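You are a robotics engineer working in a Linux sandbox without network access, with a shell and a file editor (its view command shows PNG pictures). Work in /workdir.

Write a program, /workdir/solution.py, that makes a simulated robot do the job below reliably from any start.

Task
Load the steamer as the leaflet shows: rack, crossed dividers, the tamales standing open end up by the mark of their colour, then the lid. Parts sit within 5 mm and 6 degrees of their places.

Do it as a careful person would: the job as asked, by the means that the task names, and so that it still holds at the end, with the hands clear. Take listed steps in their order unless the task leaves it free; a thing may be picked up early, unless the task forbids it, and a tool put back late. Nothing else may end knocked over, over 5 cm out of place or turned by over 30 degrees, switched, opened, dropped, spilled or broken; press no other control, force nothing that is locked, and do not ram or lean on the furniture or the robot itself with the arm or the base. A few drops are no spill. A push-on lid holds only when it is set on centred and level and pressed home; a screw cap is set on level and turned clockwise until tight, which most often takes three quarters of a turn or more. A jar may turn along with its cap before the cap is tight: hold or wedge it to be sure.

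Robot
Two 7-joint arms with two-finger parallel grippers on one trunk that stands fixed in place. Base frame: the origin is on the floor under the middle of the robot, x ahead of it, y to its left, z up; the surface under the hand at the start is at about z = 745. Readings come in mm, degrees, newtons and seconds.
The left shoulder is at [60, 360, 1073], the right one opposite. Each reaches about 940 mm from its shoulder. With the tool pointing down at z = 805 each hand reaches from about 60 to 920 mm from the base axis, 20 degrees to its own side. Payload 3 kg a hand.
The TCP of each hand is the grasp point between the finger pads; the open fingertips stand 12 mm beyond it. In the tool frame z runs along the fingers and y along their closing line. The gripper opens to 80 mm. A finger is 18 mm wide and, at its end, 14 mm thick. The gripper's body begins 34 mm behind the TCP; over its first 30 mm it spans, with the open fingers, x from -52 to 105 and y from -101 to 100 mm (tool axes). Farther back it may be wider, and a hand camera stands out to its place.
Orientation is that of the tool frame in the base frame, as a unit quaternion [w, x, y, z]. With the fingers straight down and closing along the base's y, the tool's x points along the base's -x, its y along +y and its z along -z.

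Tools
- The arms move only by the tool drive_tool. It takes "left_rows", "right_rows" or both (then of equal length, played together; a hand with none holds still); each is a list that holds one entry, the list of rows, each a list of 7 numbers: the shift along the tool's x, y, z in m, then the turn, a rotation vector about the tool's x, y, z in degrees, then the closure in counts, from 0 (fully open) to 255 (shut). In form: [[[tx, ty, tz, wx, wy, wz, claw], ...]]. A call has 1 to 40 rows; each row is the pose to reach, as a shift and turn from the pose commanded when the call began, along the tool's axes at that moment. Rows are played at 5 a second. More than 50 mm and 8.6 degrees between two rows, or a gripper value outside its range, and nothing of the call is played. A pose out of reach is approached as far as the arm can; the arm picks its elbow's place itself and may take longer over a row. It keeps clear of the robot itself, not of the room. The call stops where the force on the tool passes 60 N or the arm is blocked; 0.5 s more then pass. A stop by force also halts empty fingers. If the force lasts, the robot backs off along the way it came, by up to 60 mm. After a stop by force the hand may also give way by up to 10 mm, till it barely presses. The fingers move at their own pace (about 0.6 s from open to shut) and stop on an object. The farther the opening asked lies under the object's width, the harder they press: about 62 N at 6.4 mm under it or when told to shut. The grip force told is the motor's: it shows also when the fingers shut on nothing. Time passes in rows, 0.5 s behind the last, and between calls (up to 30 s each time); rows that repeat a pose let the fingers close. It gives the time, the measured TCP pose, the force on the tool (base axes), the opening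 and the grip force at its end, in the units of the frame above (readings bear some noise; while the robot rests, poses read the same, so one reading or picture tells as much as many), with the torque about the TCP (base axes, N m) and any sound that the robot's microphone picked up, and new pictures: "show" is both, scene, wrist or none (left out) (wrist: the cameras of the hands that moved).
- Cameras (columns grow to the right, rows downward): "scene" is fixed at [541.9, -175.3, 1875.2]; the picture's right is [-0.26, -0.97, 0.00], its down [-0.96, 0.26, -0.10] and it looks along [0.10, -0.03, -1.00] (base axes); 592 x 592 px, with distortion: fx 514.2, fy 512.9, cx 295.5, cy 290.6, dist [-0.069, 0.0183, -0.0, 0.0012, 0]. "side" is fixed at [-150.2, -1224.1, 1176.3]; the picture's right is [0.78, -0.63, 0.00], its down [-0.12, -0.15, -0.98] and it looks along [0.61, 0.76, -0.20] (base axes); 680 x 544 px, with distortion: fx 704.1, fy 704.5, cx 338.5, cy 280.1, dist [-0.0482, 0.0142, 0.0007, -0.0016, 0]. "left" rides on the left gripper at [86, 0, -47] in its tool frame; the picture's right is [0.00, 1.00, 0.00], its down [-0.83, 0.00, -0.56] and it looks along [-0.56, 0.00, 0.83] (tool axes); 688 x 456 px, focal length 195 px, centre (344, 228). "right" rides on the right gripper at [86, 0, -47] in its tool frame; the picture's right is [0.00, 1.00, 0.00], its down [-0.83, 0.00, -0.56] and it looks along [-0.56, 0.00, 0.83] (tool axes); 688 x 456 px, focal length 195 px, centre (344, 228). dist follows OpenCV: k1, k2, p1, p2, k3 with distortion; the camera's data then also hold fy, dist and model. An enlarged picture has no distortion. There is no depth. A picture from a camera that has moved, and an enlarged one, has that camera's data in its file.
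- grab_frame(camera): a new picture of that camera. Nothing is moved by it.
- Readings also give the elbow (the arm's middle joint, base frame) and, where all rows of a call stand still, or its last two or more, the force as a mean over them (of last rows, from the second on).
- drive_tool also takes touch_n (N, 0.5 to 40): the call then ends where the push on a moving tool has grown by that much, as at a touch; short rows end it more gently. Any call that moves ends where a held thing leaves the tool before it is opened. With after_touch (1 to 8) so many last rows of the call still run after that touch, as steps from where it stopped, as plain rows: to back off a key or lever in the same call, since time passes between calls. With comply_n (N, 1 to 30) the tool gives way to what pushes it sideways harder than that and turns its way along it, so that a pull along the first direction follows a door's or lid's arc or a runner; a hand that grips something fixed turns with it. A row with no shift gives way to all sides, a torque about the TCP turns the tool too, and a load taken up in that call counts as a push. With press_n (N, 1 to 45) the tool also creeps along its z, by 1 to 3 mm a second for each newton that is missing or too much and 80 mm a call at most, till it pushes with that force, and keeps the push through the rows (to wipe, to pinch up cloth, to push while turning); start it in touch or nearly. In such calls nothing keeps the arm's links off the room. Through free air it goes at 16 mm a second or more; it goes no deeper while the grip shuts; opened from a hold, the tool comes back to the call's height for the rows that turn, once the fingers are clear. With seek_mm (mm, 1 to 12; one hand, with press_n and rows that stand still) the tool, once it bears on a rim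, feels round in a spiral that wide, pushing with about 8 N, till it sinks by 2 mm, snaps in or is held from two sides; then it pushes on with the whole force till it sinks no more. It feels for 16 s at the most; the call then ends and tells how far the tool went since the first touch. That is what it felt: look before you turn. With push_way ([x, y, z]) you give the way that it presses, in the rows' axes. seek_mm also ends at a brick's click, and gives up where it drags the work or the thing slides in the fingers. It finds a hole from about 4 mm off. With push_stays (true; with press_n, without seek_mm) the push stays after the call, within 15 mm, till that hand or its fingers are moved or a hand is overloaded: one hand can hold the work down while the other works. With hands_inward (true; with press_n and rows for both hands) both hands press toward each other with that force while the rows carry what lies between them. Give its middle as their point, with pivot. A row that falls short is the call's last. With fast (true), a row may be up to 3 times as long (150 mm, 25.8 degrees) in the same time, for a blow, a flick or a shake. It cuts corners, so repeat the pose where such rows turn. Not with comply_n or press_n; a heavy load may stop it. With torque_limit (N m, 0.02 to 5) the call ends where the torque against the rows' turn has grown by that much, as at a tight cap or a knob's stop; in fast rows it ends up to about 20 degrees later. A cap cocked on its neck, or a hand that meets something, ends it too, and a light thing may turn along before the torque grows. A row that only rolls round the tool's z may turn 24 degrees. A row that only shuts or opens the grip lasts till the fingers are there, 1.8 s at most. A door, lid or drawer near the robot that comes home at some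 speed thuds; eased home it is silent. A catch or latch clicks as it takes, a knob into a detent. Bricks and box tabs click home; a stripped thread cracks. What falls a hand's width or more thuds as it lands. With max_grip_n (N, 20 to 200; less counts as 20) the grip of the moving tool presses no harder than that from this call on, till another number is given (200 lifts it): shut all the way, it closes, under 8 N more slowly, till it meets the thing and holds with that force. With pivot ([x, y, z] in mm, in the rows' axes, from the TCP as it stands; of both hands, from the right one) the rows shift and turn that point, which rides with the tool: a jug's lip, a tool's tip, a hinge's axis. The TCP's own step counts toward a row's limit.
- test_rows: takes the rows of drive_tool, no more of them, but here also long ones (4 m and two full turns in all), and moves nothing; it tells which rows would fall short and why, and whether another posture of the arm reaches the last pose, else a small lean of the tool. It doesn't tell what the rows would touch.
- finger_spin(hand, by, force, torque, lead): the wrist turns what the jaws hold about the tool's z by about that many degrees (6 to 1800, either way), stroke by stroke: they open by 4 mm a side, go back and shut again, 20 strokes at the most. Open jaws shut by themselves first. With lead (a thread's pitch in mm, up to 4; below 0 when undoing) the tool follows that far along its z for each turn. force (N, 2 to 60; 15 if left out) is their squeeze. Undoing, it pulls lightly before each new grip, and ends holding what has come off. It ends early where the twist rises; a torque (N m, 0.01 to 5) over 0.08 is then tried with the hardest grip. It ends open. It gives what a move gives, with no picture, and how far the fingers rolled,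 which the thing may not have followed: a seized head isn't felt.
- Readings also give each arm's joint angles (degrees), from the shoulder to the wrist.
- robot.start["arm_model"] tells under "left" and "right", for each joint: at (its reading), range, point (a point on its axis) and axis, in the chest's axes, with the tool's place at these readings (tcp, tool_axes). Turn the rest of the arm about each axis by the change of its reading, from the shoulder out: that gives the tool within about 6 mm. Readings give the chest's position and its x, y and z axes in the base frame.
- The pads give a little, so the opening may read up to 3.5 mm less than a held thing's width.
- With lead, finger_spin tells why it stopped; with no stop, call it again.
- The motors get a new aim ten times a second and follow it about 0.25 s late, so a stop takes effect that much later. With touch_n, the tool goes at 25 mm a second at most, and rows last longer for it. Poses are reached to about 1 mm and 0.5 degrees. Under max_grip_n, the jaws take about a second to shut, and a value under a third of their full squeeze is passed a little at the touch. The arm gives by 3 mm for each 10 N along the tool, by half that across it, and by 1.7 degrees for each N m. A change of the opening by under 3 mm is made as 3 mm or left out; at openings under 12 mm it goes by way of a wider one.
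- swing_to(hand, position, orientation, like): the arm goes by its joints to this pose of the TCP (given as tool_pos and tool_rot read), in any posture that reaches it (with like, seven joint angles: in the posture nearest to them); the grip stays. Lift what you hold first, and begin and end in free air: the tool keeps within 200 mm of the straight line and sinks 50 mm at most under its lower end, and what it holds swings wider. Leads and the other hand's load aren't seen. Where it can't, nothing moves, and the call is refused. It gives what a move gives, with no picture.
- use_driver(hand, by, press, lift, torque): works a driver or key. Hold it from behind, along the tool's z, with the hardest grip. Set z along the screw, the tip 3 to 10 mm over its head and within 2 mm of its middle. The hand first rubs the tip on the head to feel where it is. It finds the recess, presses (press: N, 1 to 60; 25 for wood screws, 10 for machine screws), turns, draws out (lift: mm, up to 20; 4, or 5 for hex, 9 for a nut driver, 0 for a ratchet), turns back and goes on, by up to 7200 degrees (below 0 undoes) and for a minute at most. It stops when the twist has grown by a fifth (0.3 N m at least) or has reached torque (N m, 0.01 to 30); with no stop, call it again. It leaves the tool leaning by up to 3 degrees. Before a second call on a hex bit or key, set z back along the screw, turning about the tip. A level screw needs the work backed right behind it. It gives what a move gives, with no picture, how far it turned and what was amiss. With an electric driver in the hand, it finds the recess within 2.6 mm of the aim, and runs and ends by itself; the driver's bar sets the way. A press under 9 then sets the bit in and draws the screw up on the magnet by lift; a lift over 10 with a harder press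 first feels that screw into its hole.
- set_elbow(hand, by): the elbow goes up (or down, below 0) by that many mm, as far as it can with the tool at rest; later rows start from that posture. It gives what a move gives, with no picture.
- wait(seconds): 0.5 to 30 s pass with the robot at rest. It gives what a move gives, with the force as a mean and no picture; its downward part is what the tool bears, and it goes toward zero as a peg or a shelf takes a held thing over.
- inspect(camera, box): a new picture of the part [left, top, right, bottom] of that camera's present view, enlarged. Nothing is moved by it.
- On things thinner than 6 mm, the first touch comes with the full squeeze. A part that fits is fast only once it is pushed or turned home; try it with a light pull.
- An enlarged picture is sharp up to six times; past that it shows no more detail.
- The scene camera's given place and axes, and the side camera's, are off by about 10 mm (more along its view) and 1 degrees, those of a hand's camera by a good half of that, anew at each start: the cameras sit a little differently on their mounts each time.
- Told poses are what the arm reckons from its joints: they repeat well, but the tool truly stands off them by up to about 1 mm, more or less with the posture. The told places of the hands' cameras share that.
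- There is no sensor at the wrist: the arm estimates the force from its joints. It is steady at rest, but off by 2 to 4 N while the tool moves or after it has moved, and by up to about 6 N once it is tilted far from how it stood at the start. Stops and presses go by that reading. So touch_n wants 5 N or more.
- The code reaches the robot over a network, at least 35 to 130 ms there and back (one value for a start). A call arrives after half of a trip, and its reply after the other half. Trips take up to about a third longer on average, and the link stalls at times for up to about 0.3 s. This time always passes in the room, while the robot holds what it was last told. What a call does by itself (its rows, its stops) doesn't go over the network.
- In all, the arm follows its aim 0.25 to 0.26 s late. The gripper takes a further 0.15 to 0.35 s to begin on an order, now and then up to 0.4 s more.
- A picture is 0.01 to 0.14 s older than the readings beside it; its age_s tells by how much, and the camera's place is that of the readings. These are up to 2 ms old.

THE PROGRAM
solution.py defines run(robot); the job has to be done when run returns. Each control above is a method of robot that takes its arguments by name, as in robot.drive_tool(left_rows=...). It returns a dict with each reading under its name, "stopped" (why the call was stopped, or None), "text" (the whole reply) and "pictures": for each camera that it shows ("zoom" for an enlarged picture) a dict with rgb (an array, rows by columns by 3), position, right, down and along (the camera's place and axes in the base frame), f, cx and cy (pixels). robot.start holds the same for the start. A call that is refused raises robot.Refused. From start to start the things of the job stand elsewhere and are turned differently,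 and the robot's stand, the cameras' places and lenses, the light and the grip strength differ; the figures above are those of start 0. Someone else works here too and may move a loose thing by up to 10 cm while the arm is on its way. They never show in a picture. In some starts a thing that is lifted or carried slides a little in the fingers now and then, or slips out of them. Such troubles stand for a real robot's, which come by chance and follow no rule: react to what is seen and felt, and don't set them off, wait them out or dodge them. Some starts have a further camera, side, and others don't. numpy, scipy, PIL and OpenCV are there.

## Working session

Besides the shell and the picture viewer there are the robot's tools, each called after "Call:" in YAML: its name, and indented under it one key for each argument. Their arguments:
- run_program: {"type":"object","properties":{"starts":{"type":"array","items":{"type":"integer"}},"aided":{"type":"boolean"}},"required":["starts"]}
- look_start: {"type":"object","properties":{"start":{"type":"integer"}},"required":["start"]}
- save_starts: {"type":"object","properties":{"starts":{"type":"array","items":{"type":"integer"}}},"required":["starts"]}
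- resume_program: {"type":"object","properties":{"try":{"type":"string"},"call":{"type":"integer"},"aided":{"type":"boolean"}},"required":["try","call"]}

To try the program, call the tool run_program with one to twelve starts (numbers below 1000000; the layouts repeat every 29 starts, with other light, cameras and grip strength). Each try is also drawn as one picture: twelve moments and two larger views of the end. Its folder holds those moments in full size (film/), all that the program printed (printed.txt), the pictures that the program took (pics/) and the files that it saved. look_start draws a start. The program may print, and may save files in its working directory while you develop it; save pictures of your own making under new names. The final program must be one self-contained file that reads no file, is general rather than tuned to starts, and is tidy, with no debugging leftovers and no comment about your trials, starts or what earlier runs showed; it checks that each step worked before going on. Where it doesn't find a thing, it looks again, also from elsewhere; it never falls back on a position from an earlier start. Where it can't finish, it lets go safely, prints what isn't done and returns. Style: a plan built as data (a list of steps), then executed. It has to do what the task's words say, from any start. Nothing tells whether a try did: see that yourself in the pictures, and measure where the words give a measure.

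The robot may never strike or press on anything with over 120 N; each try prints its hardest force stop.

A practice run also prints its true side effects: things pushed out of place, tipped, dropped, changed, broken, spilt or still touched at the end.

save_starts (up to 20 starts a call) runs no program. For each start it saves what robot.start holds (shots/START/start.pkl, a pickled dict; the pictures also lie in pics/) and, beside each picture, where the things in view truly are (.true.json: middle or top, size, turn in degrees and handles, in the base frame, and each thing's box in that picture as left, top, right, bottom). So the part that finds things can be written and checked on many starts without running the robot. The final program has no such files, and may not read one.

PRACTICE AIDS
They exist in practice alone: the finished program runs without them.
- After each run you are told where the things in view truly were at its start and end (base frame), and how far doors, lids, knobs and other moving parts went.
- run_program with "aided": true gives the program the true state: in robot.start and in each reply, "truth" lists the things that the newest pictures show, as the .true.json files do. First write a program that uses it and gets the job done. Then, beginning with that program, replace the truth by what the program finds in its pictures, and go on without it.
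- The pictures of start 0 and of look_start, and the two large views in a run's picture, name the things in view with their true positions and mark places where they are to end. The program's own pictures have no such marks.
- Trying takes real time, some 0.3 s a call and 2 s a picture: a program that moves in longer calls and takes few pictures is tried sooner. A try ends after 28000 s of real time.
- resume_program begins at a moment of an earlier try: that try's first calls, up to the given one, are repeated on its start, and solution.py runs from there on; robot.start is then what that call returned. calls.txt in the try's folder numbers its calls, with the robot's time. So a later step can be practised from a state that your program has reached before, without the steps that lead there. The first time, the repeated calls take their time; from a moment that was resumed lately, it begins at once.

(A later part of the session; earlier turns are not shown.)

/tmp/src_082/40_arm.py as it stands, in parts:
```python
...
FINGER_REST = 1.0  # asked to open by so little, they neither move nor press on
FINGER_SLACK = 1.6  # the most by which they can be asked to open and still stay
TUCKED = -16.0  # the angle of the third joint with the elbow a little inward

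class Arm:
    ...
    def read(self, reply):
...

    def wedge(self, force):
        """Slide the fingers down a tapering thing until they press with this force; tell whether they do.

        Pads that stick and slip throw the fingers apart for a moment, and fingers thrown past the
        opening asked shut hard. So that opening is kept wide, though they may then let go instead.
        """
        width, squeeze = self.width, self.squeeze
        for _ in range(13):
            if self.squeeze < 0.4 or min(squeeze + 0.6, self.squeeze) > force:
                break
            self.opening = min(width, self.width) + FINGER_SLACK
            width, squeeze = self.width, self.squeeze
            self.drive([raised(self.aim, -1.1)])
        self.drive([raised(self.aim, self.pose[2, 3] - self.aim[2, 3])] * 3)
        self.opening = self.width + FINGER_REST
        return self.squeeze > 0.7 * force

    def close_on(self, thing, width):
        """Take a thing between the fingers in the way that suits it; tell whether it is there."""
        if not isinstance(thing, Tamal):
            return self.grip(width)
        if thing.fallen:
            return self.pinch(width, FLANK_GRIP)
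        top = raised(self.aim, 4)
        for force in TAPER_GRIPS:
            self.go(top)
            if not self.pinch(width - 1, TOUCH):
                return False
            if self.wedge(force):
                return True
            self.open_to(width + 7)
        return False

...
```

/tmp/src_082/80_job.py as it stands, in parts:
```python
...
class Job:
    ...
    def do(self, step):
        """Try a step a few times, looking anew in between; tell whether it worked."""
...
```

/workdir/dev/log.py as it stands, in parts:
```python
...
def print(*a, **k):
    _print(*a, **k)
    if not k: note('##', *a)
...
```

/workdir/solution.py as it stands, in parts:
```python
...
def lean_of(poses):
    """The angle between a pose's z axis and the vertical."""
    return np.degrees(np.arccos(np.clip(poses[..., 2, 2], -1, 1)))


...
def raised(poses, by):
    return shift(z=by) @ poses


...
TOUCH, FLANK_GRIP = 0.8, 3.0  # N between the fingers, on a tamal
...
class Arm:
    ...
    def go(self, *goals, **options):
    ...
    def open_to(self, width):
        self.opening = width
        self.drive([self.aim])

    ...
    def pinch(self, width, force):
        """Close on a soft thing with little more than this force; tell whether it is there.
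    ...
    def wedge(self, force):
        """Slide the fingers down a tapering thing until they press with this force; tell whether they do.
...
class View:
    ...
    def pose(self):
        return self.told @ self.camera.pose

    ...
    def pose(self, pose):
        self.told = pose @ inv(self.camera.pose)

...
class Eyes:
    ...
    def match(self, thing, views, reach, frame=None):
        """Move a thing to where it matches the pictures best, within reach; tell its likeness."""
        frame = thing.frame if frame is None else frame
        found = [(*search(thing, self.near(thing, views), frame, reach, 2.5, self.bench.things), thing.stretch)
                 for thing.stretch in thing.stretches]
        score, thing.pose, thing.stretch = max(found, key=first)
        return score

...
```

```bash
cd /workdir && cat > dev/seq.py <<'EOF'
import sys,re
for run in sys.argv[1:]:
    L=[l.split() for l in open(f'{run}/calls.txt') if re.match(r'\d+ [\d.]+ s',l)]
    print(run);out='';prev=0;start=0
    for n,t,_,c,*r in L:
        d=float(t)-prev;prev=float(t)
        ch={'inspect':'i','wait':'w','swing_to':'s','set_elbow':'e','grab_frame':'i'}.get(c) or ('.' if d<0.95 else 'o' if d<1.35 else 'O' if d<1.75 else 'M')
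        if ch=='i' and out and out[-1]!='i':
            seg=out.lstrip('i')
            if len(seg)>17: print(' ',start,seg)
            out='';start=n
        out+=ch
EOF
python3 dev/seq.py runs/082_start4115 runs/082_start4116 runs/082_start4141; cat dev/ws2.py; ls runs/079_start4101 | head; head -c 2500 runs/079_start4101/printed.txt; sed -n '/^def run(robot):/,$p' runs/079_start4101/solution.py | tail -n +12
```

```text
runs/082_start4115
  235 ooooooo...........oOMM
  281 o....oo..ooooooo.......oM..o..ooooooooOooo..oo...oooo...O..oMMM
  369 oooooo..ooooooo.oooo..o........oMMM
  431 .oo..oooo.O........oMMM
  483 o..oo..ooooo.o.......OoMMM
  546 oo...o.oo.....O....oMMM
  596 o.ooooooooo.o........oMMM
  659 o.o..o.ooooo.....oooooooo..oooo........oMMoM
  733 o.o..ooooo..o....oO.ooooooo...ooooooooooooOooo.oooo..oooooooo.oOo..o.oo.......O.oooooo.oooo..ooooooooo..oooo....oOMM
  875 o.o..oooo..........oMMM
  928 ooo..ooooooo.............oOMM
  983 o..o...o.oo.........ooo.o..oo.oooo.o.......oOMM
runs/082_start4116
  202 ooooooo...........oMMM.
  251 ooooo...o......oMMM.
  293 ooooooooooooo......ooooooooo.........oMo.ooooooooooooooooo.....oooooooooooooo..oooo.ooooo....oMMM.
  415 o.ooooo..oooo.........oMMM.
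  468 oooooooooo.........oMMM.
  520 o.oo..oooooo..ooooooo........oooooooooooooooooooooooooo...........oMMM.
  611 o..ooooo..o.....ooooo..oooo...........ooOMM.
  679 oooooo..ooo..o...........oMMM.
  741 oooooooooo....o..oo.oooooooo..Ooooooooooo..oo..ooooooooooo...oMMM.
  829 oooooooooo......oooo.oooooo..Oooo....ooooo..ooooooo......ooo.oOooo......ooooMMOM
  935 o.o..ooooooo.......ooooo..oooo...........oMMM.
  1012 o.oo..oo.oooo.........oMMM.
  1065 oooooooooo...........oMMM.
runs/082_start4141
  185 o...ooooo.o.......oMMM
  231 ooooooooooooo......oMMM
  284 ooooooo.......oMMM
  330 o.....oooooo.........oMMMe
  379 ooooooo........oMMM
  421 oooooooooo.......oOMM
  466 oooooooOoo.......oMMM
  509 ooo..oooo.........oMMM
  565 o.ooo...........oMMMsM
  611 o...oooooo........oMMM
  658 oooooooooo.......oMMM
  704 oooooooooo.........oMMM
import sys,re,numpy as np
def parse(l):
    m=re.search(r'\[\s*(\S+)\s+(\S+)\s+(\S+?)\s*\] F \[\s*(\S+)\s+(\S+)\s+(\S+?)\s*\] w (\S+) (\S+)',l)
    return [float(l.split()[1])]+[float(x) for x in m.groups()] if m else None
for run in sys.argv[1:]:
    L=list(open(f'/workdir/runs/{run}/log.txt'));i=0;ap=''
    while i<len(L):
        if L[i].startswith('== approach'): ap=L[i][12:].strip()
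        if ' wedge ' in L[i]:
            j=i
            while ' wedge ' in L[j]: j+=1
            s=np.array([parse(l) for l in L[i-1:j+1]])
            print(L[i].split()[0],ap,'w0',s[0,7],'SLIP' if any('slipped' in l for l in L[j:j+4]) else '')
            print('   sq',s[:,8].tolist(),'dw',(s[:,7]-s[0,7]).round(1).tolist()[1:],'Fz',(s[:,6]-s[0,6]).round(1).tolist()[1:])
            i=j
        else: i+=1
calls.txt
film
film.png
log.txt
pics
printed.txt
solution.py
green1 19/3 33/6 32/3 48/11 34/6 37/6 73/17 58/11 > 5.6 1.1 a2.2
green1 15/3 23/3 37/8 49/11 32/8 3/36 > 0.1 3.6 a2.4
red0 13/0 19/0 25/3 46/8 33/5 64/14 33/8 39/8 64/14 > 6.3 1.1 a2.4
red0 22/3 33/3 30/6 55/11 32/6 52/11 46/8 > 3.8 0.6 a2.2
pink0 14/0 19/3 21/3 49/11 60/14 > 3.4 0.6 a1.9
pink0 30/3 25/3 19/3 37/6 33/6 30/6 42/6 55/14 > 4.6 1.1 a2.2
yellow0 22/0 26/3 51/9 37/6 30/6 77/17 58/12 > 6.1 1.2 a2.2
yellow0 23/0 25/3 34/6 39/8 32/6 41/6 43/8 45/8 > 5.5 0.8 a2.2
yellow1 17/3 23/6 24/6 24/6 32/6 42/8 40/11 53/14 > 4.3 1.1 a2.4
yellow1 29/3 18/0 27/3 55/11 41/6 52/9 > 3.4 0.6 a2.2
green2 15/0 35/6 40/8 32/6 71/14 44/8 44/6 41/8 58/11 > 5.1 1.1 a2.2
green2 15/3 30/5 36/8 24/3 0/33 > 0.0 3.3 a1.9
red1 34/3 38/3 31/0 58/8 37/3 72/17 50/8 > 5.3 0.8 a1.9
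red1 23/3 26/5 28/5 1/33 > 0.4 3.3 a2.1
red2 30/3 29/0 44/8 37/3 66/11 38/5 42/5 50/8 > 5.2 0.8 a2.1
red2 24/5 16/3 29/5 50/11 34/8 68/17 43/8 46/8 > 4.3 0.8 a2.4
pink2 18/0 49/9 34/3 67/14 41/6 42/6 46/9 > 4.7 0.9 a2.2
pink2 37/6 22/0 53/8 48/11 > 3.4 0.6 a1.6
yellow2 25/3 27/3 50/8 33/3 60/11 41/6 49/8 > 5.0 0.8 a2.2
yellow2 28/3 39/5 39/8 29/3 0/33 > 0.1 3.3 a1.9

def true_pose(t, bench):
    c = np.array(t['centre'], float); h = t['size'][2] if t['tilt'] < 12 else max(t['size'])
    if 'tamal' in t['name']: h = 103 * bench.scale
    yaw = t['yaw'] + (90 if 'pot' in t['name'] else 0)
    if 'tamal' in t['name'] and t['tilt'] > 12:
        return moved_to(bench.pose, c) @ turn(x=-t['tilt']) @ shift(z=-h / 2)
    return shift(*c) @ turn(z=yaw) @ shift(z=-h / 2)


def true_bench(T):
    D = sorted([t for t in T if 'divider' in t['name']], key=lambda t: t['name'])
    lo, up = [np.array(t['centre']) for t in D]
    O = (lo + up) / 2; k = np.mean([D[0]['size'][0] / 162] + [max(t['size']) / 233.3 for t in T if 'pot' in t['name']])
    O[2] = np.mean([t['centre'][2] - k * h / 2 for t in T for n, h in (('pot', 150), ('rack', 52), ('divider', 93)) if n in t['name']] + [D[0]['foot_top_z'][0]])
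    b = Bench(Table('table', 1.0, shift(*O) @ turn(z=heading(lo - up) - 90)), k)
    for t in T:
        n = t['name'].replace('steamer ', '')
        b.things.append(Tamal(n.split()[0], k) if 'tamal' in n else {'pot': Pot, 'rack': Rack}.get(n, Divider)(n, k)); b.things[-1].pose = true_pose(t, b)
    b.things.append(Lid('lid', k, b.at(-4, -262)))
    return b


# ---- development logging ----
import pickle, sys, time
LOG = open('log.txt', 'w')
np.set_printoptions(precision=1, suppress=True, linewidth=220)
def note(*a):
    print(*a, file=LOG, flush=True)
class Spy:
    def __init__(s, robot):
        s.robot = robot; s.start = dict(robot.start); s.start['pictures'] = {c: robot.start['pictures'].get(c) or robot.grab_frame(camera=c)['pictures'][c] for c in ('scene', 'left', 'right')}; s.Refused = robot.Refused; s.n = 0; s.job = None; s.focus = None; s.truth = []; s.tn = 0
    def __getattr__(s, name):
        def call(**kw):
            r = getattr(s.robot, name)(**kw); s.n += 1; s.last = r
            f = sys._getframe(1); st = []
            while f: st.append(f.f_code.co_name); f = f.f_back
            st = [x for x in st[:st.index('_run') if '_run' in st else None] if x not in ('open_to', 'drive', 'try_go', 'go', 'do', 'load', 'look_at', 'look', 'whole', 'run', '<module>', '_app', '_run_code', '_run_module_as_main')][:3]
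            if name in ('inspect', 'grab_frame'):
                s.truth = (r.get('truth') or []) + (s.truth if s.tn == s.n - 1 else []); s.tn = s.n
                p = dict(r['pictures']['zoom' if name == 'inspect' else kw['camera']]); rgb = p.pop('rgb'); j = s.job
                p.update(cam=kw['camera'], truth=r.get('truth'), stack=st, png=cv2.imencode('.png', rgb)[1])
                if j:
                    p['arms'] = {k: (a.pose, a.width, a.held and j.bench.things.index(a.held), a.grasp and a.grasp.hold) for k, a in j.arms.items()}
                    p['corr'] = {k: (c.pose, c.cast) for k, c in j.eyes.cameras.items()}
                    if j.bench: p['bench'] = (j.bench.pose, j.bench.scale, [(t.name, t.pose, t.in_pot, t.stretch) for t in j.bench.things]); p['focus'] = getattr(s, 'focus', None)
                pickle.dump(p, open('p%04d.pkl' % s.n, 'wb')); note(s.n, name, kw['camera'], *st)
            else:
                side = kw.get('hand') or ('left' if 'left_rows' in kw else 'right')
                extra = [l[:110] for l in r['text'].split('\n') if l.strip() and not l.startswith(('left_', 'right_', 'chest', 'time_s', 'truth')) and 'joints allow' not in l and 'stops so' not in l]
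                note(s.n, r['time_s'], side[0], *st, np.array(r[side + '_tool_pos']), 'F', np.array(r[side + '_wrist_force']), 'w', r[side + '_gripper_width'], r[side + '_finger_force'], 'q', np.round(r[side + '_joint angles']).astype(int), *extra)
                if r['stopped'] and 'pinch' not in st or any('ound' in e or 'thud' in e for e in extra): print('  !', s.n, side, *st, np.array(r[side + '_wrist_force']), [e[:50] for e in extra][:2])
            return r
        return call
_job_init = Job.__init__
def _init(self, robot):
    _job_init(self, robot); robot.job = self
Job.__init__ = _init
_approach = Job.approach
def _app(self, arm, thing, *a):
    SPY.focus = self.bench.things.index(thing); note('== approach', thing.name, arm.side, 'lean', round(180 - lean_of(a[0])))
    return _approach(self, arm, thing, *a)
Job.approach = _app
def terr(t):
    b = SPY.job.bench; c = [x for x in SPY.truth if x['name'].endswith(t.name)]
    if not c: return t.name + ' ?'
    m = t.middle(t.pose); x = min(c, key=lambda x: norm(x['centre'] - m)); s = '%s err %s lean %.1f/%d' % (t.name, m - x['centre'], lean_of(t.pose), x['tilt'])
    if isinstance(t, (Pot, Divider)): s += ' yaw %.1f' % ((heading(t.pose[:3, 0]) - x['yaw'] + 45) % 90 - 45)
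    if t is not b.pot and b.pot.is_under(t.pose): s += ' inpot %s' % apply(inv(b.pot.pose), m)
    return s
def _wrap(cls, name, after):
    f = getattr(cls, name)
    def _app(*a, **k):
        t0 = time.process_time(); r = f(*a, **k); after(r, time.process_time() - t0, *a); return r
    setattr(cls, name, _app)
_wrap(Eyes, 'match', lambda r, dt, e, t, v, *a: note('   match', t.name, '%.2f' % r, len(v), '%.1fs' % dt))
_wrap(Eyes, 'measure', lambda r, dt, e, t, *a: e.bench.things and note('   measure', terr(t)))
_wrap(Eyes, 'measure_held', lambda r, dt, e, arm, *a: note('   held', apply(inv(arm.pose), arm.held.middle(arm.held.pose)), *[terr(t) for t in (arm.held, *a)]))
_print = print
def print(*a, **k):
    _print(*a, **k)
    if not k: note('##', *a)
_run = run
def run(robot):
    global SPY
    SPY = Spy(robot)
    try: _run(SPY)
    except Exception as e:
        import traceback; note(traceback.format_exc()); print('CRASH', repr(e), [(f.name, f.lineno) for f in traceback.extract_tb(e.__traceback__)[-3:]])

def _run(robot):
    job = Job(robot); R = robot.robot
    seen = {(t['name'], tuple(t['centre'])): t for t in robot.start['truth']}
    job.bench = job.eyes.bench = b = true_bench(list(seen.values()))
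    for side, arm in job.arms.items():
        job.park_all(but=arm); arm.robot = R; arm.rise(b)
        ts = [t for t in b.things if 'tamal' in t.name and apply(inv(b.pose), place_of(t.pose))[1] * MIRROR[side] < 0 and lean_of(t.pose) < 5 and apply(inv(b.pose), place_of(t.pose))[2] > -5]
        for t in ts[:5]:
            cc, p = best_holds(b, side, t, t.pose[None], t.from_above(10, 0), 42, 0)
            if cc[0] == np.inf: continue
            p = p[0]; arm.opening = 38; arm.travel(b, raised(p, 4)); w = 24 * b.scale
            for rep in range(2):
                arm.go(raised(p, 4)); arm.pinch(w, TOUCH); w = w0 = arm.width; S = []; z = arm.pose[2, 3]; last = arm.width, arm.squeeze
                for i in range(13):
                    base = min(last[0], arm.width); felt = min(last[1] + .6, arm.squeeze); last = arm.width, arm.squeeze
                    if felt > 4.4 or arm.squeeze < .4: break
                    arm.opening = base + 1.65
                    arm.drive([raised(arm.aim, -1.1)]); S.append('%.0f/%.0f' % (10 * arm.squeeze, 10 * (arm.width - w0)))
                arm.try_go(raised(arm.aim, 5), pace=5)
                _print(t.colour + str(b.named(t.name).index(t)), *S, '>', arm.squeeze, round(arm.width - w0, 1), 'a%.1f' % (arm.opening - w0))
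                arm.open_to(36)
        arm.rise(b)
```

```bash
cd /workdir && cat > /tmp/exp_w.py <<'EOF'


def run(robot):
    arms = [Arm(robot, s) for s in ("right", "left")]
    arm = min(arms, key=lambda a: a.pose[2, 3])
    print(arm.side, "lean", round(180 - lean_of(arm.pose)), arm.width)
    drive, S, home = arm.drive, [], arm.pose
    import sys
    def logged(poses, **o):
        r = drive(poses, **o)
        who = sys._getframe(1).f_code.co_name[0]
        S.append("%s%.0f:%.0f/%.0f" % (who.replace("o", ""), 10 * arm.opening, 10 * arm.width, 10 * arm.squeeze))
        return r
    arm.drive = logged
    width = arm.width - 14
    for rep in range(9):
        arm.go(raised(home, 4)); S.clear()
        ok = arm.pinch(width - 1, TOUCH) and arm.wedge(4.4)
        arm.open_to(width + 7)
        print(ok, *S)
EOF
cat src/*.py /tmp/exp_w.py > solution.py; sed -n 279,290p runs/082_start4115/calls.txt;  sed -n 291,297p runs/082_start4116/calls.txt
```

```text
279 449.0 s inspect
280 450.6 s drive_tool
281 450.6 s inspect
282 451.6 s drive_tool
283 452.4 s drive_tool
284 453.2 s drive_tool
285 453.9 s drive_tool
286 454.7 s drive_tool
287 455.7 s drive_tool
288 456.8 s drive_tool
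289 457.6 s drive_tool
290 458.3 s drive_tool
291 441.5 s inspect
292 443.1 s drive_tool
293 443.2 s inspect
294 444.2 s drive_tool
295 445.2 s drive_tool
296 446.4 s drive_tool
297 447.7 s drive_tool
```

Call:
resume_program:
  try: "082_start4115"
  call: 286

```text
start 4115: the program ran to its end; ended at 645 s after 200 calls; force stops 0; side effects: none; picture: runs/083_start4115/film.png
truly, at the start (base frame, mm): steamer pot middle [766.0, -35.0, 821.0], turned -87.0 degrees; steamer rack middle [827.0, 225.0, 773.0], turned -87.0 degrees; lower divider middle [829.0, 102.0, 793.0], turned 3.0 degrees; upper divider middle [843.0, -161.0, 793.0], turned 3.0 degrees; green tamal middle [659.0, -351.0, 798.0], turned -87.0 degrees; green tamal middle [652.0, -218.0, 798.0], turned -87.0 degrees; green tamal middle [695.0, 205.0, 798.0], turned -87.0 degrees; red tamal middle [720.0, -281.0, 798.0], turned -87.0 degrees; red tamal middle [698.0, 139.0, 798.0], turned -87.0 degrees; red tamal middle [626.0, 269.0, 798.0], turned -87.0 degrees; pink tamal middle [717.0, -214.0, 798.0], turned -87.0 degrees; pink tamal middle [691.0, 272.0, 798.0], turned -87.0 degrees; pink tamal middle [630.0, 202.0, 798.0], turned -87.0 degrees; yellow tamal middle [722.0, -423.0, 789.0], turned 129.0 degrees; yellow tamal middle [655.0, -285.0, 798.0], turned -87.0 degrees; yellow tamal middle [633.0, 135.0, 798.0], turned -87.0 degrees
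truly, at the end (base frame, mm): steamer pot middle [702.0, -22.0, 821.0], turned -87.0 degrees; steamer rack middle [702.0, -22.0, 777.0], turned -89.0 degrees; lower divider middle [702.0, -22.0, 823.0], turned -88.0 degrees; upper divider middle [702.0, -21.0, 823.0], turned -177.0 degrees; green tamal middle [765.0, -40.0, 828.0], turned -114.0 degrees; green tamal middle [651.0, -218.0, 798.0], turned -93.0 degrees; green tamal middle [695.0, 205.0, 798.0], turned -87.0 degrees; red tamal middle [720.0, -281.0, 798.0], turned -87.0 degrees; red tamal middle [698.0, 139.0, 798.0], turned -87.0 degrees; red tamal middle [626.0, 269.0, 798.0], turned -87.0 degrees; pink tamal middle [717.0, -214.0, 798.0], turned -87.0 degrees; pink tamal middle [691.0, 272.0, 798.0], turned -87.0 degrees; pink tamal middle [630.0, 202.0, 798.0], turned -87.0 degrees; yellow tamal middle [722.0, -423.0, 789.0], turned 129.0 degrees; yellow tamal middle [655.0, -285.0, 798.0], turned -87.0 degrees; yellow tamal middle [633.0, 135.0, 798.0], turned -87.0 degrees
right lean 5 40.0
False 280:281/2 262:281/0 260:281/1 258:252/5 320:318/1 274:270/0 251:241/3 312:311/0 268:263/1 244:237/18 w253:241/21 w253:244/29 w257:241/21 w257:244/32 w257:248/31 w260:248/39 w264:248/43 w264:278/1 w264:278/0 330:326/0
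True 280:278/0 259:278/1 257:278/1 255:248/3 317:318/0 272:278/1 259:278/0 257:278/1 255:248/1 309:307/1 264:266/0 247:241/9 w257:244/13 w257:244/18 w260:248/32 w260:244/29 w260:248/30 w260:252/36 w264:252/40 w268:252/42 w268:255/40 w268:255/54 w268:255/50 330:333/1
True 280:285/0 266:285/1 264:285/1 262:255/0 317:314/1 272:274/0 255:244/1 309:303/0 264:266/1 247:241/14 w257:241/18 w257:244/22 w257:244/21 w260:248/30 w260:244/27 w260:248/34 w260:248/37 w264:252/41 w264:252/40 w268:252/47 w268:252/51 330:333/1
True 280:281/0 262:252/0 318:314/2 273:274/1 255:274/1 253:274/0 251:244/2 310:314/0 265:263/8 244:241/19 w257:241/21 w257:244/28 w257:244/27 w260:244/39 w260:244/28 w260:248/41 w260:252/44 w264:252/52 w264:252/42 330:329/0
True 280:281/1 262:281/1 260:281/0 258:252/0 318:318/1 273:270/1 251:241/6 312:311/1 267:263/2 244:237/14 w253:241/16 w253:241/25 w257:244/29 w257:244/30 w260:244/33 w260:248/45 w260:248/42 w264:252/51 w264:248/42 330:329/0
False 280:278/0 259:248/5 320:318/1 274:278/0 259:248/0 312:311/0 266:270/1 251:270/0 249:270/0 247:241/10 w257:244/18 w257:244/14 w260:248/21 w260:248/34 w264:252/30 w264:252/29 w268:278/0 w268:278/0 330:329/0
True 280:278/0 259:248/1 317:318/1 272:270/0 251:241/3 310:311/0 265:263/0 244:263/1 242:263/1 240:237/22 w253:237/16 w253:241/26 w253:241/25 w257:241/26 w257:244/38 w257:244/33 w260:244/41 w260:248/44 w260:248/43 w264:255/58 w264:252/48 330:329/0
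True 280:281/1 262:281/1 260:281/0 258:252/1 318:322/1 273:270/1 251:241/7 312:314/1 267:263/0 244:237/18 w253:241/22 w253:241/18 w257:241/32 w257:244/32 w257:244/38 w260:248/43 w260:244/36 w260:252/49 w260:252/45 w260:248/42 330:329/1
True 280:278/2 259:248/1 317:318/1 272:270/1 251:270/2 249:270/1 247:241/0 310:311/2 265:263/2 244:263/1 242:263/2 240:237/15 w253:241/22 w253:241/24 w257:241/28 w257:244/32 w257:244/32 w260:244/35 w260:248/38 w260:252/48 w264:252/46 w264:248/46 330:329/1
```

```bash
cd /workdir && cat > solution.py <<'EOF'
def run(robot):
    for s in ("right", "left"):
        print(s, robot.start[s + "_gripper_width"], robot.start[s + "_finger_force"], robot.start[s + "_tool_pos"])
EOF
sed -n 296,308p runs/082_start4115/calls.txt
```

```text
296 465.2 s drive_tool
297 466.5 s drive_tool
298 467.3 s drive_tool
299 468.0 s drive_tool
300 468.8 s drive_tool
301 469.5 s drive_tool
302 470.3 s drive_tool
303 471.0 s drive_tool
304 471.8 s drive_tool
305 473.1 s drive_tool
306 475.0 s drive_tool
307 475.8 s drive_tool
308 476.7 s drive_tool
```

Call:
resume_program:
  try: "082_start4115"
  call: 304

```text
start 4115: the program ran to its end; ended at 472 s after 0 calls; force stops 0; side effects: ts tamal green1 is still touched; picture: runs/084_start4115/film.png
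truly, at the start (base frame, mm): steamer pot middle [766.0, -35.0, 821.0], turned -87.0 degrees; steamer rack middle [827.0, 225.0, 773.0], turned -87.0 degrees; lower divider middle [829.0, 102.0, 793.0], turned 3.0 degrees; upper divider middle [843.0, -161.0, 793.0], turned 3.0 degrees; green tamal middle [659.0, -351.0, 798.0], turned -87.0 degrees; green tamal middle [652.0, -218.0, 798.0], turned -87.0 degrees; green tamal middle [695.0, 205.0, 798.0], turned -87.0 degrees; red tamal middle [720.0, -281.0, 798.0], turned -87.0 degrees; red tamal middle [698.0, 139.0, 798.0], turned -87.0 degrees; red tamal middle [626.0, 269.0, 798.0], turned -87.0 degrees; pink tamal middle [717.0, -214.0, 798.0], turned -87.0 degrees; pink tamal middle [691.0, 272.0, 798.0], turned -87.0 degrees; pink tamal middle [630.0, 202.0, 798.0], turned -87.0 degrees; yellow tamal middle [722.0, -423.0, 789.0], turned 129.0 degrees; yellow tamal middle [655.0, -285.0, 798.0], turned -87.0 degrees; yellow tamal middle [633.0, 135.0, 798.0], turned -87.0 degrees
truly, at the end (base frame, mm): steamer pot middle [702.0, -22.0, 821.0], turned -87.0 degrees; steamer rack middle [702.0, -22.0, 777.0], turned -89.0 degrees; lower divider middle [702.0, -22.0, 823.0], turned -88.0 degrees; upper divider middle [702.0, -21.0, 823.0], turned -177.0 degrees; green tamal middle [765.0, -40.0, 828.0], turned -114.0 degrees; green tamal middle [650.0, -218.0, 798.0], turned -88.0 degrees; green tamal middle [695.0, 205.0, 798.0], turned -87.0 degrees; red tamal middle [720.0, -281.0, 798.0], turned -87.0 degrees; red tamal middle [698.0, 139.0, 798.0], turned -87.0 degrees; red tamal middle [626.0, 269.0, 798.0], turned -87.0 degrees; pink tamal middle [717.0, -214.0, 798.0], turned -87.0 degrees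; pink tamal middle [691.0, 272.0, 798.0], turned -87.0 degrees; pink tamal middle [630.0, 202.0, 798.0], turned -87.0 degrees; yellow tamal middle [722.0, -423.0, 789.0], turned 129.0 degrees; yellow tamal middle [655.0, -285.0, 798.0], turned -87.0 degrees; yellow tamal middle [633.0, 135.0, 798.0], turned -87.0 degrees
right 24.8 4.0 [650.7, -217.7, 851.1]
left 79.9 0.1 [349.3, 378.2, 1086.5]
```

Call:
resume_program:
  try: "082_start4115"
  call: 305

```text
start 4115: the program ran to its end; ended at 473 s after 0 calls; force stops 0; side effects: ts tamal green1 is still touched; picture: runs/085_start4115/film.png
truly, at the start (base frame, mm): steamer pot middle [766.0, -35.0, 821.0], turned -87.0 degrees; steamer rack middle [827.0, 225.0, 773.0], turned -87.0 degrees; lower divider middle [829.0, 102.0, 793.0], turned 3.0 degrees; upper divider middle [843.0, -161.0, 793.0], turned 3.0 degrees; green tamal middle [659.0, -351.0, 798.0], turned -87.0 degrees; green tamal middle [652.0, -218.0, 798.0], turned -87.0 degrees; green tamal middle [695.0, 205.0, 798.0], turned -87.0 degrees; red tamal middle [720.0, -281.0, 798.0], turned -87.0 degrees; red tamal middle [698.0, 139.0, 798.0], turned -87.0 degrees; red tamal middle [626.0, 269.0, 798.0], turned -87.0 degrees; pink tamal middle [717.0, -214.0, 798.0], turned -87.0 degrees; pink tamal middle [691.0, 272.0, 798.0], turned -87.0 degrees; pink tamal middle [630.0, 202.0, 798.0], turned -87.0 degrees; yellow tamal middle [722.0, -423.0, 789.0], turned 129.0 degrees; yellow tamal middle [655.0, -285.0, 798.0], turned -87.0 degrees; yellow tamal middle [633.0, 135.0, 798.0], turned -87.0 degrees
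truly, at the end (base frame, mm): steamer pot middle [702.0, -22.0, 821.0], turned -87.0 degrees; steamer rack middle [702.0, -22.0, 777.0], turned -89.0 degrees; lower divider middle [702.0, -22.0, 823.0], turned -88.0 degrees; upper divider middle [702.0, -21.0, 823.0], turned -177.0 degrees; green tamal middle [765.0, -40.0, 828.0], turned -114.0 degrees; green tamal middle [651.0, -218.0, 798.0], turned -88.0 degrees; green tamal middle [695.0, 205.0, 798.0], turned -87.0 degrees; red tamal middle [720.0, -281.0, 798.0], turned -87.0 degrees; red tamal middle [698.0, 139.0, 798.0], turned -87.0 degrees; red tamal middle [626.0, 269.0, 798.0], turned -87.0 degrees; pink tamal middle [717.0, -214.0, 798.0], turned -87.0 degrees; pink tamal middle [691.0, 272.0, 798.0], turned -87.0 degrees; pink tamal middle [630.0, 202.0, 798.0], turned -87.0 degrees; yellow tamal middle [722.0, -423.0, 789.0], turned 129.0 degrees; yellow tamal middle [655.0, -285.0, 798.0], turned -87.0 degrees; yellow tamal middle [633.0, 135.0, 798.0], turned -87.0 degrees
right 27.8 0.0 [650.5, -217.5, 847.6]
left 79.9 0.1 [349.5, 378.2, 1086.4]
```

Call:
resume_program:
  try: "082_start4115"
  call: 306

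```text
start 4115: the program ran to its end; ended at 475 s after 0 calls; force stops 0; side effects: ts tamal green1 broken; picture: runs/086_start4115/film.png
truly, at the start (base frame, mm): steamer pot middle [766.0, -35.0, 821.0], turned -87.0 degrees; steamer rack middle [827.0, 225.0, 773.0], turned -87.0 degrees; lower divider middle [829.0, 102.0, 793.0], turned 3.0 degrees; upper divider middle [843.0, -161.0, 793.0], turned 3.0 degrees; green tamal middle [659.0, -351.0, 798.0], turned -87.0 degrees; green tamal middle [652.0, -218.0, 798.0], turned -87.0 degrees; green tamal middle [695.0, 205.0, 798.0], turned -87.0 degrees; red tamal middle [720.0, -281.0, 798.0], turned -87.0 degrees; red tamal middle [698.0, 139.0, 798.0], turned -87.0 degrees; red tamal middle [626.0, 269.0, 798.0], turned -87.0 degrees; pink tamal middle [717.0, -214.0, 798.0], turned -87.0 degrees; pink tamal middle [691.0, 272.0, 798.0], turned -87.0 degrees; pink tamal middle [630.0, 202.0, 798.0], turned -87.0 degrees; yellow tamal middle [722.0, -423.0, 789.0], turned 129.0 degrees; yellow tamal middle [655.0, -285.0, 798.0], turned -87.0 degrees; yellow tamal middle [633.0, 135.0, 798.0], turned -87.0 degrees
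truly, at the end (base frame, mm): steamer pot middle [702.0, -22.0, 821.0], turned -87.0 degrees; steamer rack middle [702.0, -22.0, 777.0], turned -89.0 degrees; lower divider middle [702.0, -22.0, 823.0], turned -88.0 degrees; upper divider middle [702.0, -21.0, 823.0], turned -177.0 degrees; green tamal middle [765.0, -40.0, 828.0], turned -114.0 degrees; green tamal middle [650.0, -219.0, 798.0], turned -88.0 degrees; green tamal middle [695.0, 205.0, 798.0], turned -87.0 degrees; red tamal middle [720.0, -281.0, 798.0], turned -87.0 degrees; red tamal middle [698.0, 139.0, 798.0], turned -87.0 degrees; red tamal middle [626.0, 269.0, 798.0], turned -87.0 degrees; pink tamal middle [717.0, -214.0, 798.0], turned -87.0 degrees; pink tamal middle [691.0, 272.0, 798.0], turned -87.0 degrees; pink tamal middle [630.0, 202.0, 798.0], turned -87.0 degrees; yellow tamal middle [722.0, -423.0, 789.0], turned 129.0 degrees; yellow tamal middle [655.0, -285.0, 798.0], turned -87.0 degrees; yellow tamal middle [633.0, 135.0, 798.0], turned -87.0 degrees
right 25.9 0.1 [650.6, -217.3, 847.1]
left 79.9 0.0 [349.5, 378.2, 1086.4]
```

```bash
cd /workdir && python3 - <<'EOF'
s=open('src/40_arm.py').read()
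a,b=s.index('    def wedge('),s.index('    def close_on(')
s=s[:a]+'''    def wedge(self, force):
        """Slide the fingers down a tapering thing until they press with this force; tell whether they do.

        Pads that stick and slip throw the fingers apart for a moment, and fingers thrown past the
        opening asked shut hard. So that opening is then kept wider, though they may let go instead.
        """
        width, squeeze, slack = self.width, self.squeeze, SMOOTH_SLACK
        for _ in range(13):
            if min(squeeze + 0.6, self.squeeze) > force:
                break
            if self.squeeze < squeeze - 1.2:
                slack = JERKY_SLACK
            self.opening = min(width, self.width) + slack
            width, squeeze = self.width, self.squeeze
            self.drive([raised(self.aim, -1.1)])
            if self.width > width + 2:  # they have let go, and must be opened before they shut again
                return False
        self.drive([raised(self.aim, self.pose[2, 3] - self.aim[2, 3])] * 3)
        self.opening = self.width + FINGER_REST
        return self.squeeze > 0.7 * force

'''+s[b:]
old="FINGER_SLACK = 1.6  # the most by which they can be asked to open and still stay\n"
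if old in s:
    s=s.replace(old,"SMOOTH_SLACK, JERKY_SLACK = 1.15, 1.5  # the same while they slide down a taper\n")
open('src/40_arm.py','w').write(s)
EOF
./build.sh final; grep -n "SLACK" solution.py; awk 'length>120{print FILENAME": "FNR": "length}' solution.py; rm -rf /tmp/src_087; cp -r src /tmp/src_087
```

```text
1897 solution.py
840:SMOOTH_SLACK, JERKY_SLACK = 1.15, 1.5  # the same while they slide down a taper
948:        width, squeeze, slack = self.width, self.squeeze, SMOOTH_SLACK
953:                slack = JERKY_SLACK
```

Call:
run_program:
  starts: [4144,4145,4142,4118,4119]

```text
start 4144: the program ran to its end; ended at 1197 s after 816 calls; force stops 0; side effects: none; picture: runs/087_start4144/film.png
truly, at the start (base frame, mm): steamer pot middle [766.0, -35.0, 821.0], turned -87.0 degrees; steamer rack middle [827.0, 225.0, 773.0], turned -87.0 degrees; lower divider middle [829.0, 102.0, 793.0], turned 3.0 degrees; upper divider middle [843.0, -161.0, 793.0], turned 3.0 degrees; green tamal middle [659.0, -351.0, 798.0], turned -87.0 degrees; green tamal middle [652.0, -218.0, 798.0], turned -87.0 degrees; green tamal middle [695.0, 205.0, 798.0], turned -87.0 degrees; red tamal middle [720.0, -281.0, 798.0], turned -87.0 degrees; red tamal middle [698.0, 139.0, 798.0], turned -87.0 degrees; red tamal middle [626.0, 269.0, 798.0], turned -87.0 degrees; pink tamal middle [717.0, -214.0, 798.0], turned -87.0 degrees; pink tamal middle [691.0, 272.0, 798.0], turned -87.0 degrees; pink tamal middle [630.0, 202.0, 798.0], turned -87.0 degrees; yellow tamal middle [722.0, -423.0, 789.0], turned 129.0 degrees; yellow tamal middle [655.0, -285.0, 798.0], turned -87.0 degrees; yellow tamal middle [633.0, 135.0, 798.0], turned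 -87.0 degrees
truly, at the end (base frame, mm): steamer pot middle [702.0, -21.0, 821.0], turned -86.0 degrees; steamer rack middle [702.0, -20.0, 777.0], turned -82.0 degrees; lower divider middle [703.0, -22.0, 823.0], turned -86.0 degrees; upper divider middle [702.0, -21.0, 823.0], turned 4.0 degrees; green tamal middle [726.0, -80.0, 828.0], turned 178.0 degrees; green tamal middle [763.0, -38.0, 828.0], turned -114.0 degrees; green tamal middle [731.0, -44.0, 828.0], turned -55.0 degrees; red tamal middle [719.0, 40.0, 828.0], turned -24.0 degrees; red tamal middle [762.0, 3.0, 828.0], turned -123.0 degrees; red tamal middle [726.0, 6.0, 828.0], turned -122.0 degrees; pink tamal middle [679.0, 35.0, 828.0], turned 166.0 degrees; pink tamal middle [641.0, -4.0, 828.0], turned 65.0 degrees; pink tamal middle [673.0, 0.0, 828.0], turned 118.0 degrees; yellow tamal middle [642.0, -46.0, 828.0], turned -27.0 degrees; yellow tamal middle [685.0, -82.0, 828.0], turned -24.0 degrees; yellow tamal middle [677.0, -47.0, 828.0], turned 88.0 degrees
The steamer is loaded.

start 4145: the program ran to its end; ended at 1091 s after 782 calls; force stops 0; side effects: none; picture: runs/087_start4145/film.png
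truly, at the start (base frame, mm): steamer pot middle [782.0, -190.0, 826.0], turned -94.0 degrees; steamer rack middle [883.0, 78.0, 774.0], turned -94.0 degrees; lower divider middle [868.0, -52.0, 796.0], turned -4.0 degrees; upper divider middle [845.0, -335.0, 796.0], turned -4.0 degrees; green tamal middle [627.0, -555.0, 801.0], turned 77.0 degrees; green tamal middle [634.0, -369.0, 801.0], turned -94.0 degrees; green tamal middle [739.0, 76.0, 801.0], turned -94.0 degrees; red tamal middle [698.0, -446.0, 801.0], turned -94.0 degrees; red tamal middle [734.0, 4.0, 801.0], turned -94.0 degrees; red tamal middle [675.0, 153.0, 801.0], turned -94.0 degrees; pink tamal middle [704.0, -374.0, 801.0], turned -94.0 degrees; pink tamal middle [796.0, 191.0, 801.0], turned -32.0 degrees; pink tamal middle [669.0, 82.0, 801.0], turned -94.0 degrees; yellow tamal middle [693.0, -518.0, 801.0], turned -94.0 degrees; yellow tamal middle [629.0, -441.0, 801.0], turned -94.0 degrees; yellow tamal middle [664.0, 10.0, 801.0], turned -94.0 degrees
truly, at the end (base frame, mm): steamer pot middle [714.0, -183.0, 826.0], turned -94.0 degrees; steamer rack middle [713.0, -183.0, 778.0], turned -89.0 degrees; lower divider middle [714.0, -183.0, 828.0], turned 86.0 degrees; upper divider middle [714.0, -183.0, 828.0], turned -4.0 degrees; green tamal middle [731.0, -248.0, 833.0], turned 150.0 degrees; green tamal middle [777.0, -211.0, 833.0], turned -60.0 degrees; green tamal middle [741.0, -214.0, 833.0], turned 101.0 degrees; red tamal middle [740.0, -121.0, 833.0], turned -29.0 degrees; red tamal middle [781.0, -164.0, 833.0], turned 61.0 degrees; red tamal middle [742.0, -156.0, 833.0], turned 1.0 degrees; pink tamal middle [650.0, -155.0, 833.0], turned 111.0 degrees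; pink tamal middle [687.0, -153.0, 833.0], turned -54.0 degrees; pink tamal middle [697.0, -117.0, 833.0], turned -139.0 degrees; yellow tamal middle [683.0, -208.0, 833.0], turned 52.0 degrees; yellow tamal middle [687.0, -243.0, 833.0], turned -60.0 degrees; yellow tamal middle [649.0, -199.0, 833.0], turned 121.0 degrees
The steamer is loaded.

start 4142: the program ran to its end; ended at 1401 s after 903 calls; force stops 0; side effects: none; picture: runs/087_start4142/film.png
truly, at the start (base frame, mm): steamer pot middle [765.0, -111.0, 836.0], turned -89.0 degrees; steamer rack middle [836.0, 147.0, 787.0], turned -89.0 degrees; lower divider middle [833.0, 25.0, 808.0], turned 1.0 degrees; upper divider middle [837.0, -240.0, 808.0], turned 1.0 degrees; green tamal middle [726.0, -509.0, 803.0], turned -112.0 degrees; green tamal middle [643.0, -290.0, 812.0], turned -89.0 degrees; green tamal middle [702.0, 133.0, 812.0], turned -89.0 degrees; red tamal middle [710.0, -356.0, 812.0], turned -89.0 degrees; red tamal middle [703.0, 66.0, 812.0], turned -89.0 degrees; red tamal middle [636.0, 199.0, 812.0], turned -89.0 degrees; pink tamal middle [709.0, -289.0, 812.0], turned -89.0 degrees; pink tamal middle [770.0, 299.0, 785.0], turned -163.0 degrees; pink tamal middle [637.0, 132.0, 812.0], turned -89.0 degrees; yellow tamal middle [711.0, -423.0, 812.0], turned -89.0 degrees; yellow tamal middle [644.0, -357.0, 812.0], turned -89.0 degrees; yellow tamal middle [638.0, 65.0, 812.0], turned -89.0 degrees
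truly, at the end (base frame, mm): steamer pot middle [698.0, -125.0, 836.0], turned -87.0 degrees; steamer rack middle [699.0, -125.0, 791.0], turned -167.0 degrees; lower divider middle [699.0, -124.0, 838.0], turned -87.0 degrees; upper divider middle [698.0, -125.0, 838.0], turned 3.0 degrees; green tamal middle [721.0, -185.0, 842.0], turned -169.0 degrees; green tamal middle [760.0, -143.0, 842.0], turned -136.0 degrees; green tamal middle [726.0, -150.0, 842.0], turned 80.0 degrees; red tamal middle [716.0, -62.0, 842.0], turned -28.0 degrees; red tamal middle [758.0, -102.0, 842.0], turned -110.0 degrees; red tamal middle [724.0, -97.0, 842.0], turned 11.0 degrees; pink tamal middle [676.0, -67.0, 842.0], turned -108.0 degrees; pink tamal middle [674.0, -100.0, 842.0], turned 126.0 degrees; pink tamal middle [636.0, -108.0, 842.0], turned 86.0 degrees; yellow tamal middle [674.0, -151.0, 842.0], turned -114.0 degrees; yellow tamal middle [679.0, -184.0, 842.0], turned -32.0 degrees; yellow tamal middle [642.0, -147.0, 842.0], turned -54.0 degrees
slide the pot within reach: the pot is not where it should be
The steamer is loaded.

start 4118: the program ran to its end; ended at 1108 s after 756 calls; force stops 0; side effects: none; picture: runs/087_start4118/film.png
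truly, at the start (base frame, mm): steamer pot middle [795.0, -249.0, 829.0], turned -93.0 degrees; steamer rack middle [844.0, -35.0, 781.0], turned 1.0 degrees; lower divider middle [838.0, -134.0, 801.0], turned -3.0 degrees; upper divider middle [826.0, -399.0, 801.0], turned -3.0 degrees; green tamal middle [656.0, -655.0, 797.0], turned 2.0 degrees; green tamal middle [585.0, -436.0, 797.0], turned 61.0 degrees; green tamal middle [714.0, -18.0, 806.0], turned -93.0 degrees; red tamal middle [692.0, -507.0, 806.0], turned -93.0 degrees; red tamal middle [711.0, -85.0, 806.0], turned -93.0 degrees; red tamal middle [652.0, 52.0, 806.0], turned -93.0 degrees; pink tamal middle [695.0, -440.0, 806.0], turned -93.0 degrees; pink tamal middle [717.0, 49.0, 806.0], turned -93.0 degrees; pink tamal middle [649.0, -15.0, 806.0], turned -93.0 degrees; yellow tamal middle [689.0, -574.0, 806.0], turned -93.0 degrees; yellow tamal middle [626.0, -504.0, 806.0], turned -93.0 degrees; yellow tamal middle [645.0, -82.0, 806.0], turned -93.0 degrees
truly, at the end (base frame, mm): steamer pot middle [697.0, -258.0, 829.0], turned -91.0 degrees; steamer rack middle [697.0, -257.0, 785.0], turned -11.0 degrees; lower divider middle [697.0, -259.0, 831.0], turned -91.0 degrees; upper divider middle [698.0, -259.0, 831.0], turned -1.0 degrees; green tamal middle [722.0, -287.0, 836.0], turned 142.0 degrees; green tamal middle [753.0, -278.0, 836.0], turned -31.0 degrees; green tamal middle [717.0, -319.0, 836.0], turned 136.0 degrees; red tamal middle [716.0, -201.0, 836.0], turned -24.0 degrees; red tamal middle [723.0, -232.0, 836.0], turned -106.0 degrees; red tamal middle [754.0, -243.0, 836.0], turned 134.0 degrees; pink tamal middle [636.0, -237.0, 836.0], turned 114.0 degrees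; pink tamal middle [674.0, -231.0, 836.0], turned 136.0 degrees; pink tamal middle [676.0, -199.0, 836.0], turned 166.0 degrees; yellow tamal middle [670.0, -283.0, 836.0], turned 6.0 degrees; yellow tamal middle [635.0, -279.0, 836.0], turned -105.0 degrees; yellow tamal middle [675.0, -318.0, 836.0], turned -174.0 degrees
The steamer is loaded.

start 4119: the program ran to its end; ended at 1701 s after 1111 calls; force stops 0; side effects: ts tamal green0 broken; ts tamal pink1 broken; picture: runs/087_start4119/film.png
truly, at the start (base frame, mm): steamer pot middle [741.0, -203.0, 832.0], turned 88.0 degrees; steamer rack middle [887.0, 56.0, 783.0], turned -95.0 degrees; lower divider middle [871.0, -67.0, 803.0], turned -5.0 degrees; upper divider middle [848.0, -333.0, 803.0], turned -5.0 degrees; green tamal middle [664.0, -524.0, 808.0], turned 92.0 degrees; green tamal middle [649.0, -362.0, 808.0], turned -95.0 degrees; green tamal middle [752.0, 55.0, 808.0], turned -95.0 degrees; red tamal middle [709.0, -435.0, 808.0], turned -95.0 degrees; red tamal middle [746.0, -12.0, 808.0], turned -95.0 degrees; red tamal middle [692.0, 129.0, 808.0], turned -95.0 degrees; pink tamal middle [715.0, -368.0, 808.0], turned -95.0 degrees; pink tamal middle [764.0, 222.0, 789.0], turned -71.0 degrees; pink tamal middle [686.0, 61.0, 808.0], turned -95.0 degrees; yellow tamal middle [715.0, -586.0, 799.0], turned -64.0 degrees; yellow tamal middle [643.0, -430.0, 808.0], turned -95.0 degrees; yellow tamal middle [680.0, -6.0, 808.0], turned -95.0 degrees
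truly, at the end (base frame, mm): steamer pot middle [722.0, -216.0, 832.0], turned 89.0 degrees; steamer rack middle [720.0, -216.0, 786.0], turned -96.0 degrees; lower divider middle [721.0, -217.0, 833.0], turned -92.0 degrees; upper divider middle [722.0, -216.0, 833.0], turned 179.0 degrees; green tamal middle [665.0, -201.0, 838.0], turned -156.0 degrees; green tamal middle [704.0, -155.0, 838.0], turned 94.0 degrees; green tamal middle [697.0, -189.0, 838.0], turned -68.0 degrees; red tamal middle [699.0, -276.0, 838.0], turned -36.0 degrees; red tamal middle [660.0, -236.0, 838.0], turned -95.0 degrees; red tamal middle [694.0, -242.0, 838.0], turned 4.0 degrees; pink tamal middle [737.0, -275.0, 838.0], turned -77.0 degrees; pink tamal middle [753.0, -91.0, 808.0], turned 120.0 degrees; pink tamal middle [782.0, -237.0, 838.0], turned 84.0 degrees; yellow tamal middle [715.0, -586.0, 799.0], turned -64.0 degrees; yellow tamal middle [644.0, -430.0, 808.0], turned -95.0 degrees; yellow tamal middle [680.0, -6.0, 808.0], turned -95.0 degrees
stand each pink tamal by its mark: the fingers missed the pink tamal
stand each pink tamal by its mark: no grasp brings the pink tamal to its place
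stand each pink tamal by its mark: no grasp brings the pink tamal to its place
stand each pink tamal by its mark: no grasp brings the pink tamal to its place
stand each pink tamal by its mark: no grasp brings the pink tamal to its place
stand each pink tamal by its mark: no grasp brings the pink tamal to its place
stand each pink tamal by its mark: no grasp brings the pink tamal to its place
stand each pink tamal by its mark: no grasp brings the pink tamal to its place
Not done: stand each pink tamal by its mark; stand each yellow tamal by its mark; see that all tamales stand; put on the lid; clear the hands
```

```bash
cd /workdir && python3 dev/seq.py runs/087_start4119 runs/087_start4144; tail -5 runs/087_start4119/calls.txt; sed -n '/def pinch/,/def holds/p' src/40_arm.py
```

```text
runs/087_start4119
  51 MMoMMMMOossssossssOsoO
  209 ooo..ooooooooooo.........MO.ooooooooooo.ooo.oooooooooo.o....o....OooooooooOooooooooooooooooo.ooooooooooOooO...........oOMM
  361 ooo..ooooooooo..oo.o......oOMM
  412 ooo..o.ooooo.oooooO..........oMMM
  470 oooooooooooo..oooo..o...oOMM
  527 ooo..oooo.oooooO........oMMM
  577 o.oooooooooo.o..........oMMMe
  633 o.o..oooo.............oOMM
  685 oooooooOooooo..........oMMM
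  746 M.ooooooooooooOoMMooo.oMsMsMsMsMso.soo.M
  814 M.oooooooooo..oooooOoMMOOMM
  873 ...oooo.oo.oo.OO.o...MoMO.ooooooooooooooooooo..oo...oo.oooooooo.oooooo...ooOMOM
runs/087_start4144
  198 ooo..ooO..o.........OMMM
  247 oooo..........oMMM
  295 ooo..ooo..Oooo...o....oMMM
  347 ooo..Oooo..o.....oMMM
  397 ooo..OooO........oMMM
  451 o...oooOoO........oMMM
  510 ooo..Oooo.......ooMMM
  551 oooOoo..o........oMMM
  601 ooooooooooooO........oMMMe
  653 ooo..OoooOoO.......oMMM
  702 o.ooOooO...o..oMMM
  740 ooo..ooo..o.......oMMM
1107 1699.2 s drive_tool
1108 1700.1 s set_elbow
1109 1700.9 s drive_tool
1110 1701.0 s inspect
1111 1701.0 s inspect
    def pinch(self, width, force):
        """Close on a soft thing with little more than this force; tell whether it is there.

        Fingers that are held up short of the opening asked go on to crush it. So they close
        by their smallest step, which passes that opening, from ever nearer to the thing.
        """
        start = width + 3.0
        for _ in range(14):
            self.open_to(start)
            before = self.width
            for step in (1.9, 2.1, 2.3):
                if self.width > before - 0.7:
                    self.open_to(before - step)
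            held_up = self.width - (before - FINGER_STEP)
            if self.squeeze > (0.6 if held_up > 0.6 else force):
                self.opening = self.width + FINGER_REST
                return True
            start -= np.clip(0.8 - held_up, 0.25, 0.55 if self.squeeze > 0.4 else 0.8)
            self.open_to(start + 4.5)
        return False

    def wedge(self, force):
        """Slide the fingers down a tapering thing until they press with this force; tell whether they do.

        Pads that stick and slip throw the fingers apart for a moment, and fingers thrown past the
        opening asked shut hard. So that opening is then kept wider, though they may let go instead.
        """
        width, squeeze, slack = self.width, self.squeeze, SMOOTH_SLACK
        for _ in range(13):
            if min(squeeze + 0.6, self.squeeze) > force:
                break
            if self.squeeze < squeeze - 1.2:
                slack = JERKY_SLACK
            self.opening = min(width, self.width) + slack
            width, squeeze = self.width, self.squeeze
            self.drive([raised(self.aim, -1.1)])
            if self.width > width + 2:  # they have let go, and must be opened before they shut again
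                return False
        self.drive([raised(self.aim, self.pose[2, 3] - self.aim[2, 3])] * 3)
        self.opening = self.width + FINGER_REST
        return self.squeeze > 0.7 * force

    def close_on(self, thing, width):
        """Take a thing between the fingers in the way that suits it; tell whether it is there."""
        if not isinstance(thing, Tamal):
            return self.grip(width)
        if thing.fallen:
            return self.pinch(width, FLANK_GRIP)
        top = raised(self.aim, 4)
        for force in TAPER_GRIPS:
            self.go(top)
            if not self.pinch(width - 1, TOUCH):
                return False
            if self.wedge(force):
                return True
            self.open_to(width + 7)
        return False

    def holds(self):
```

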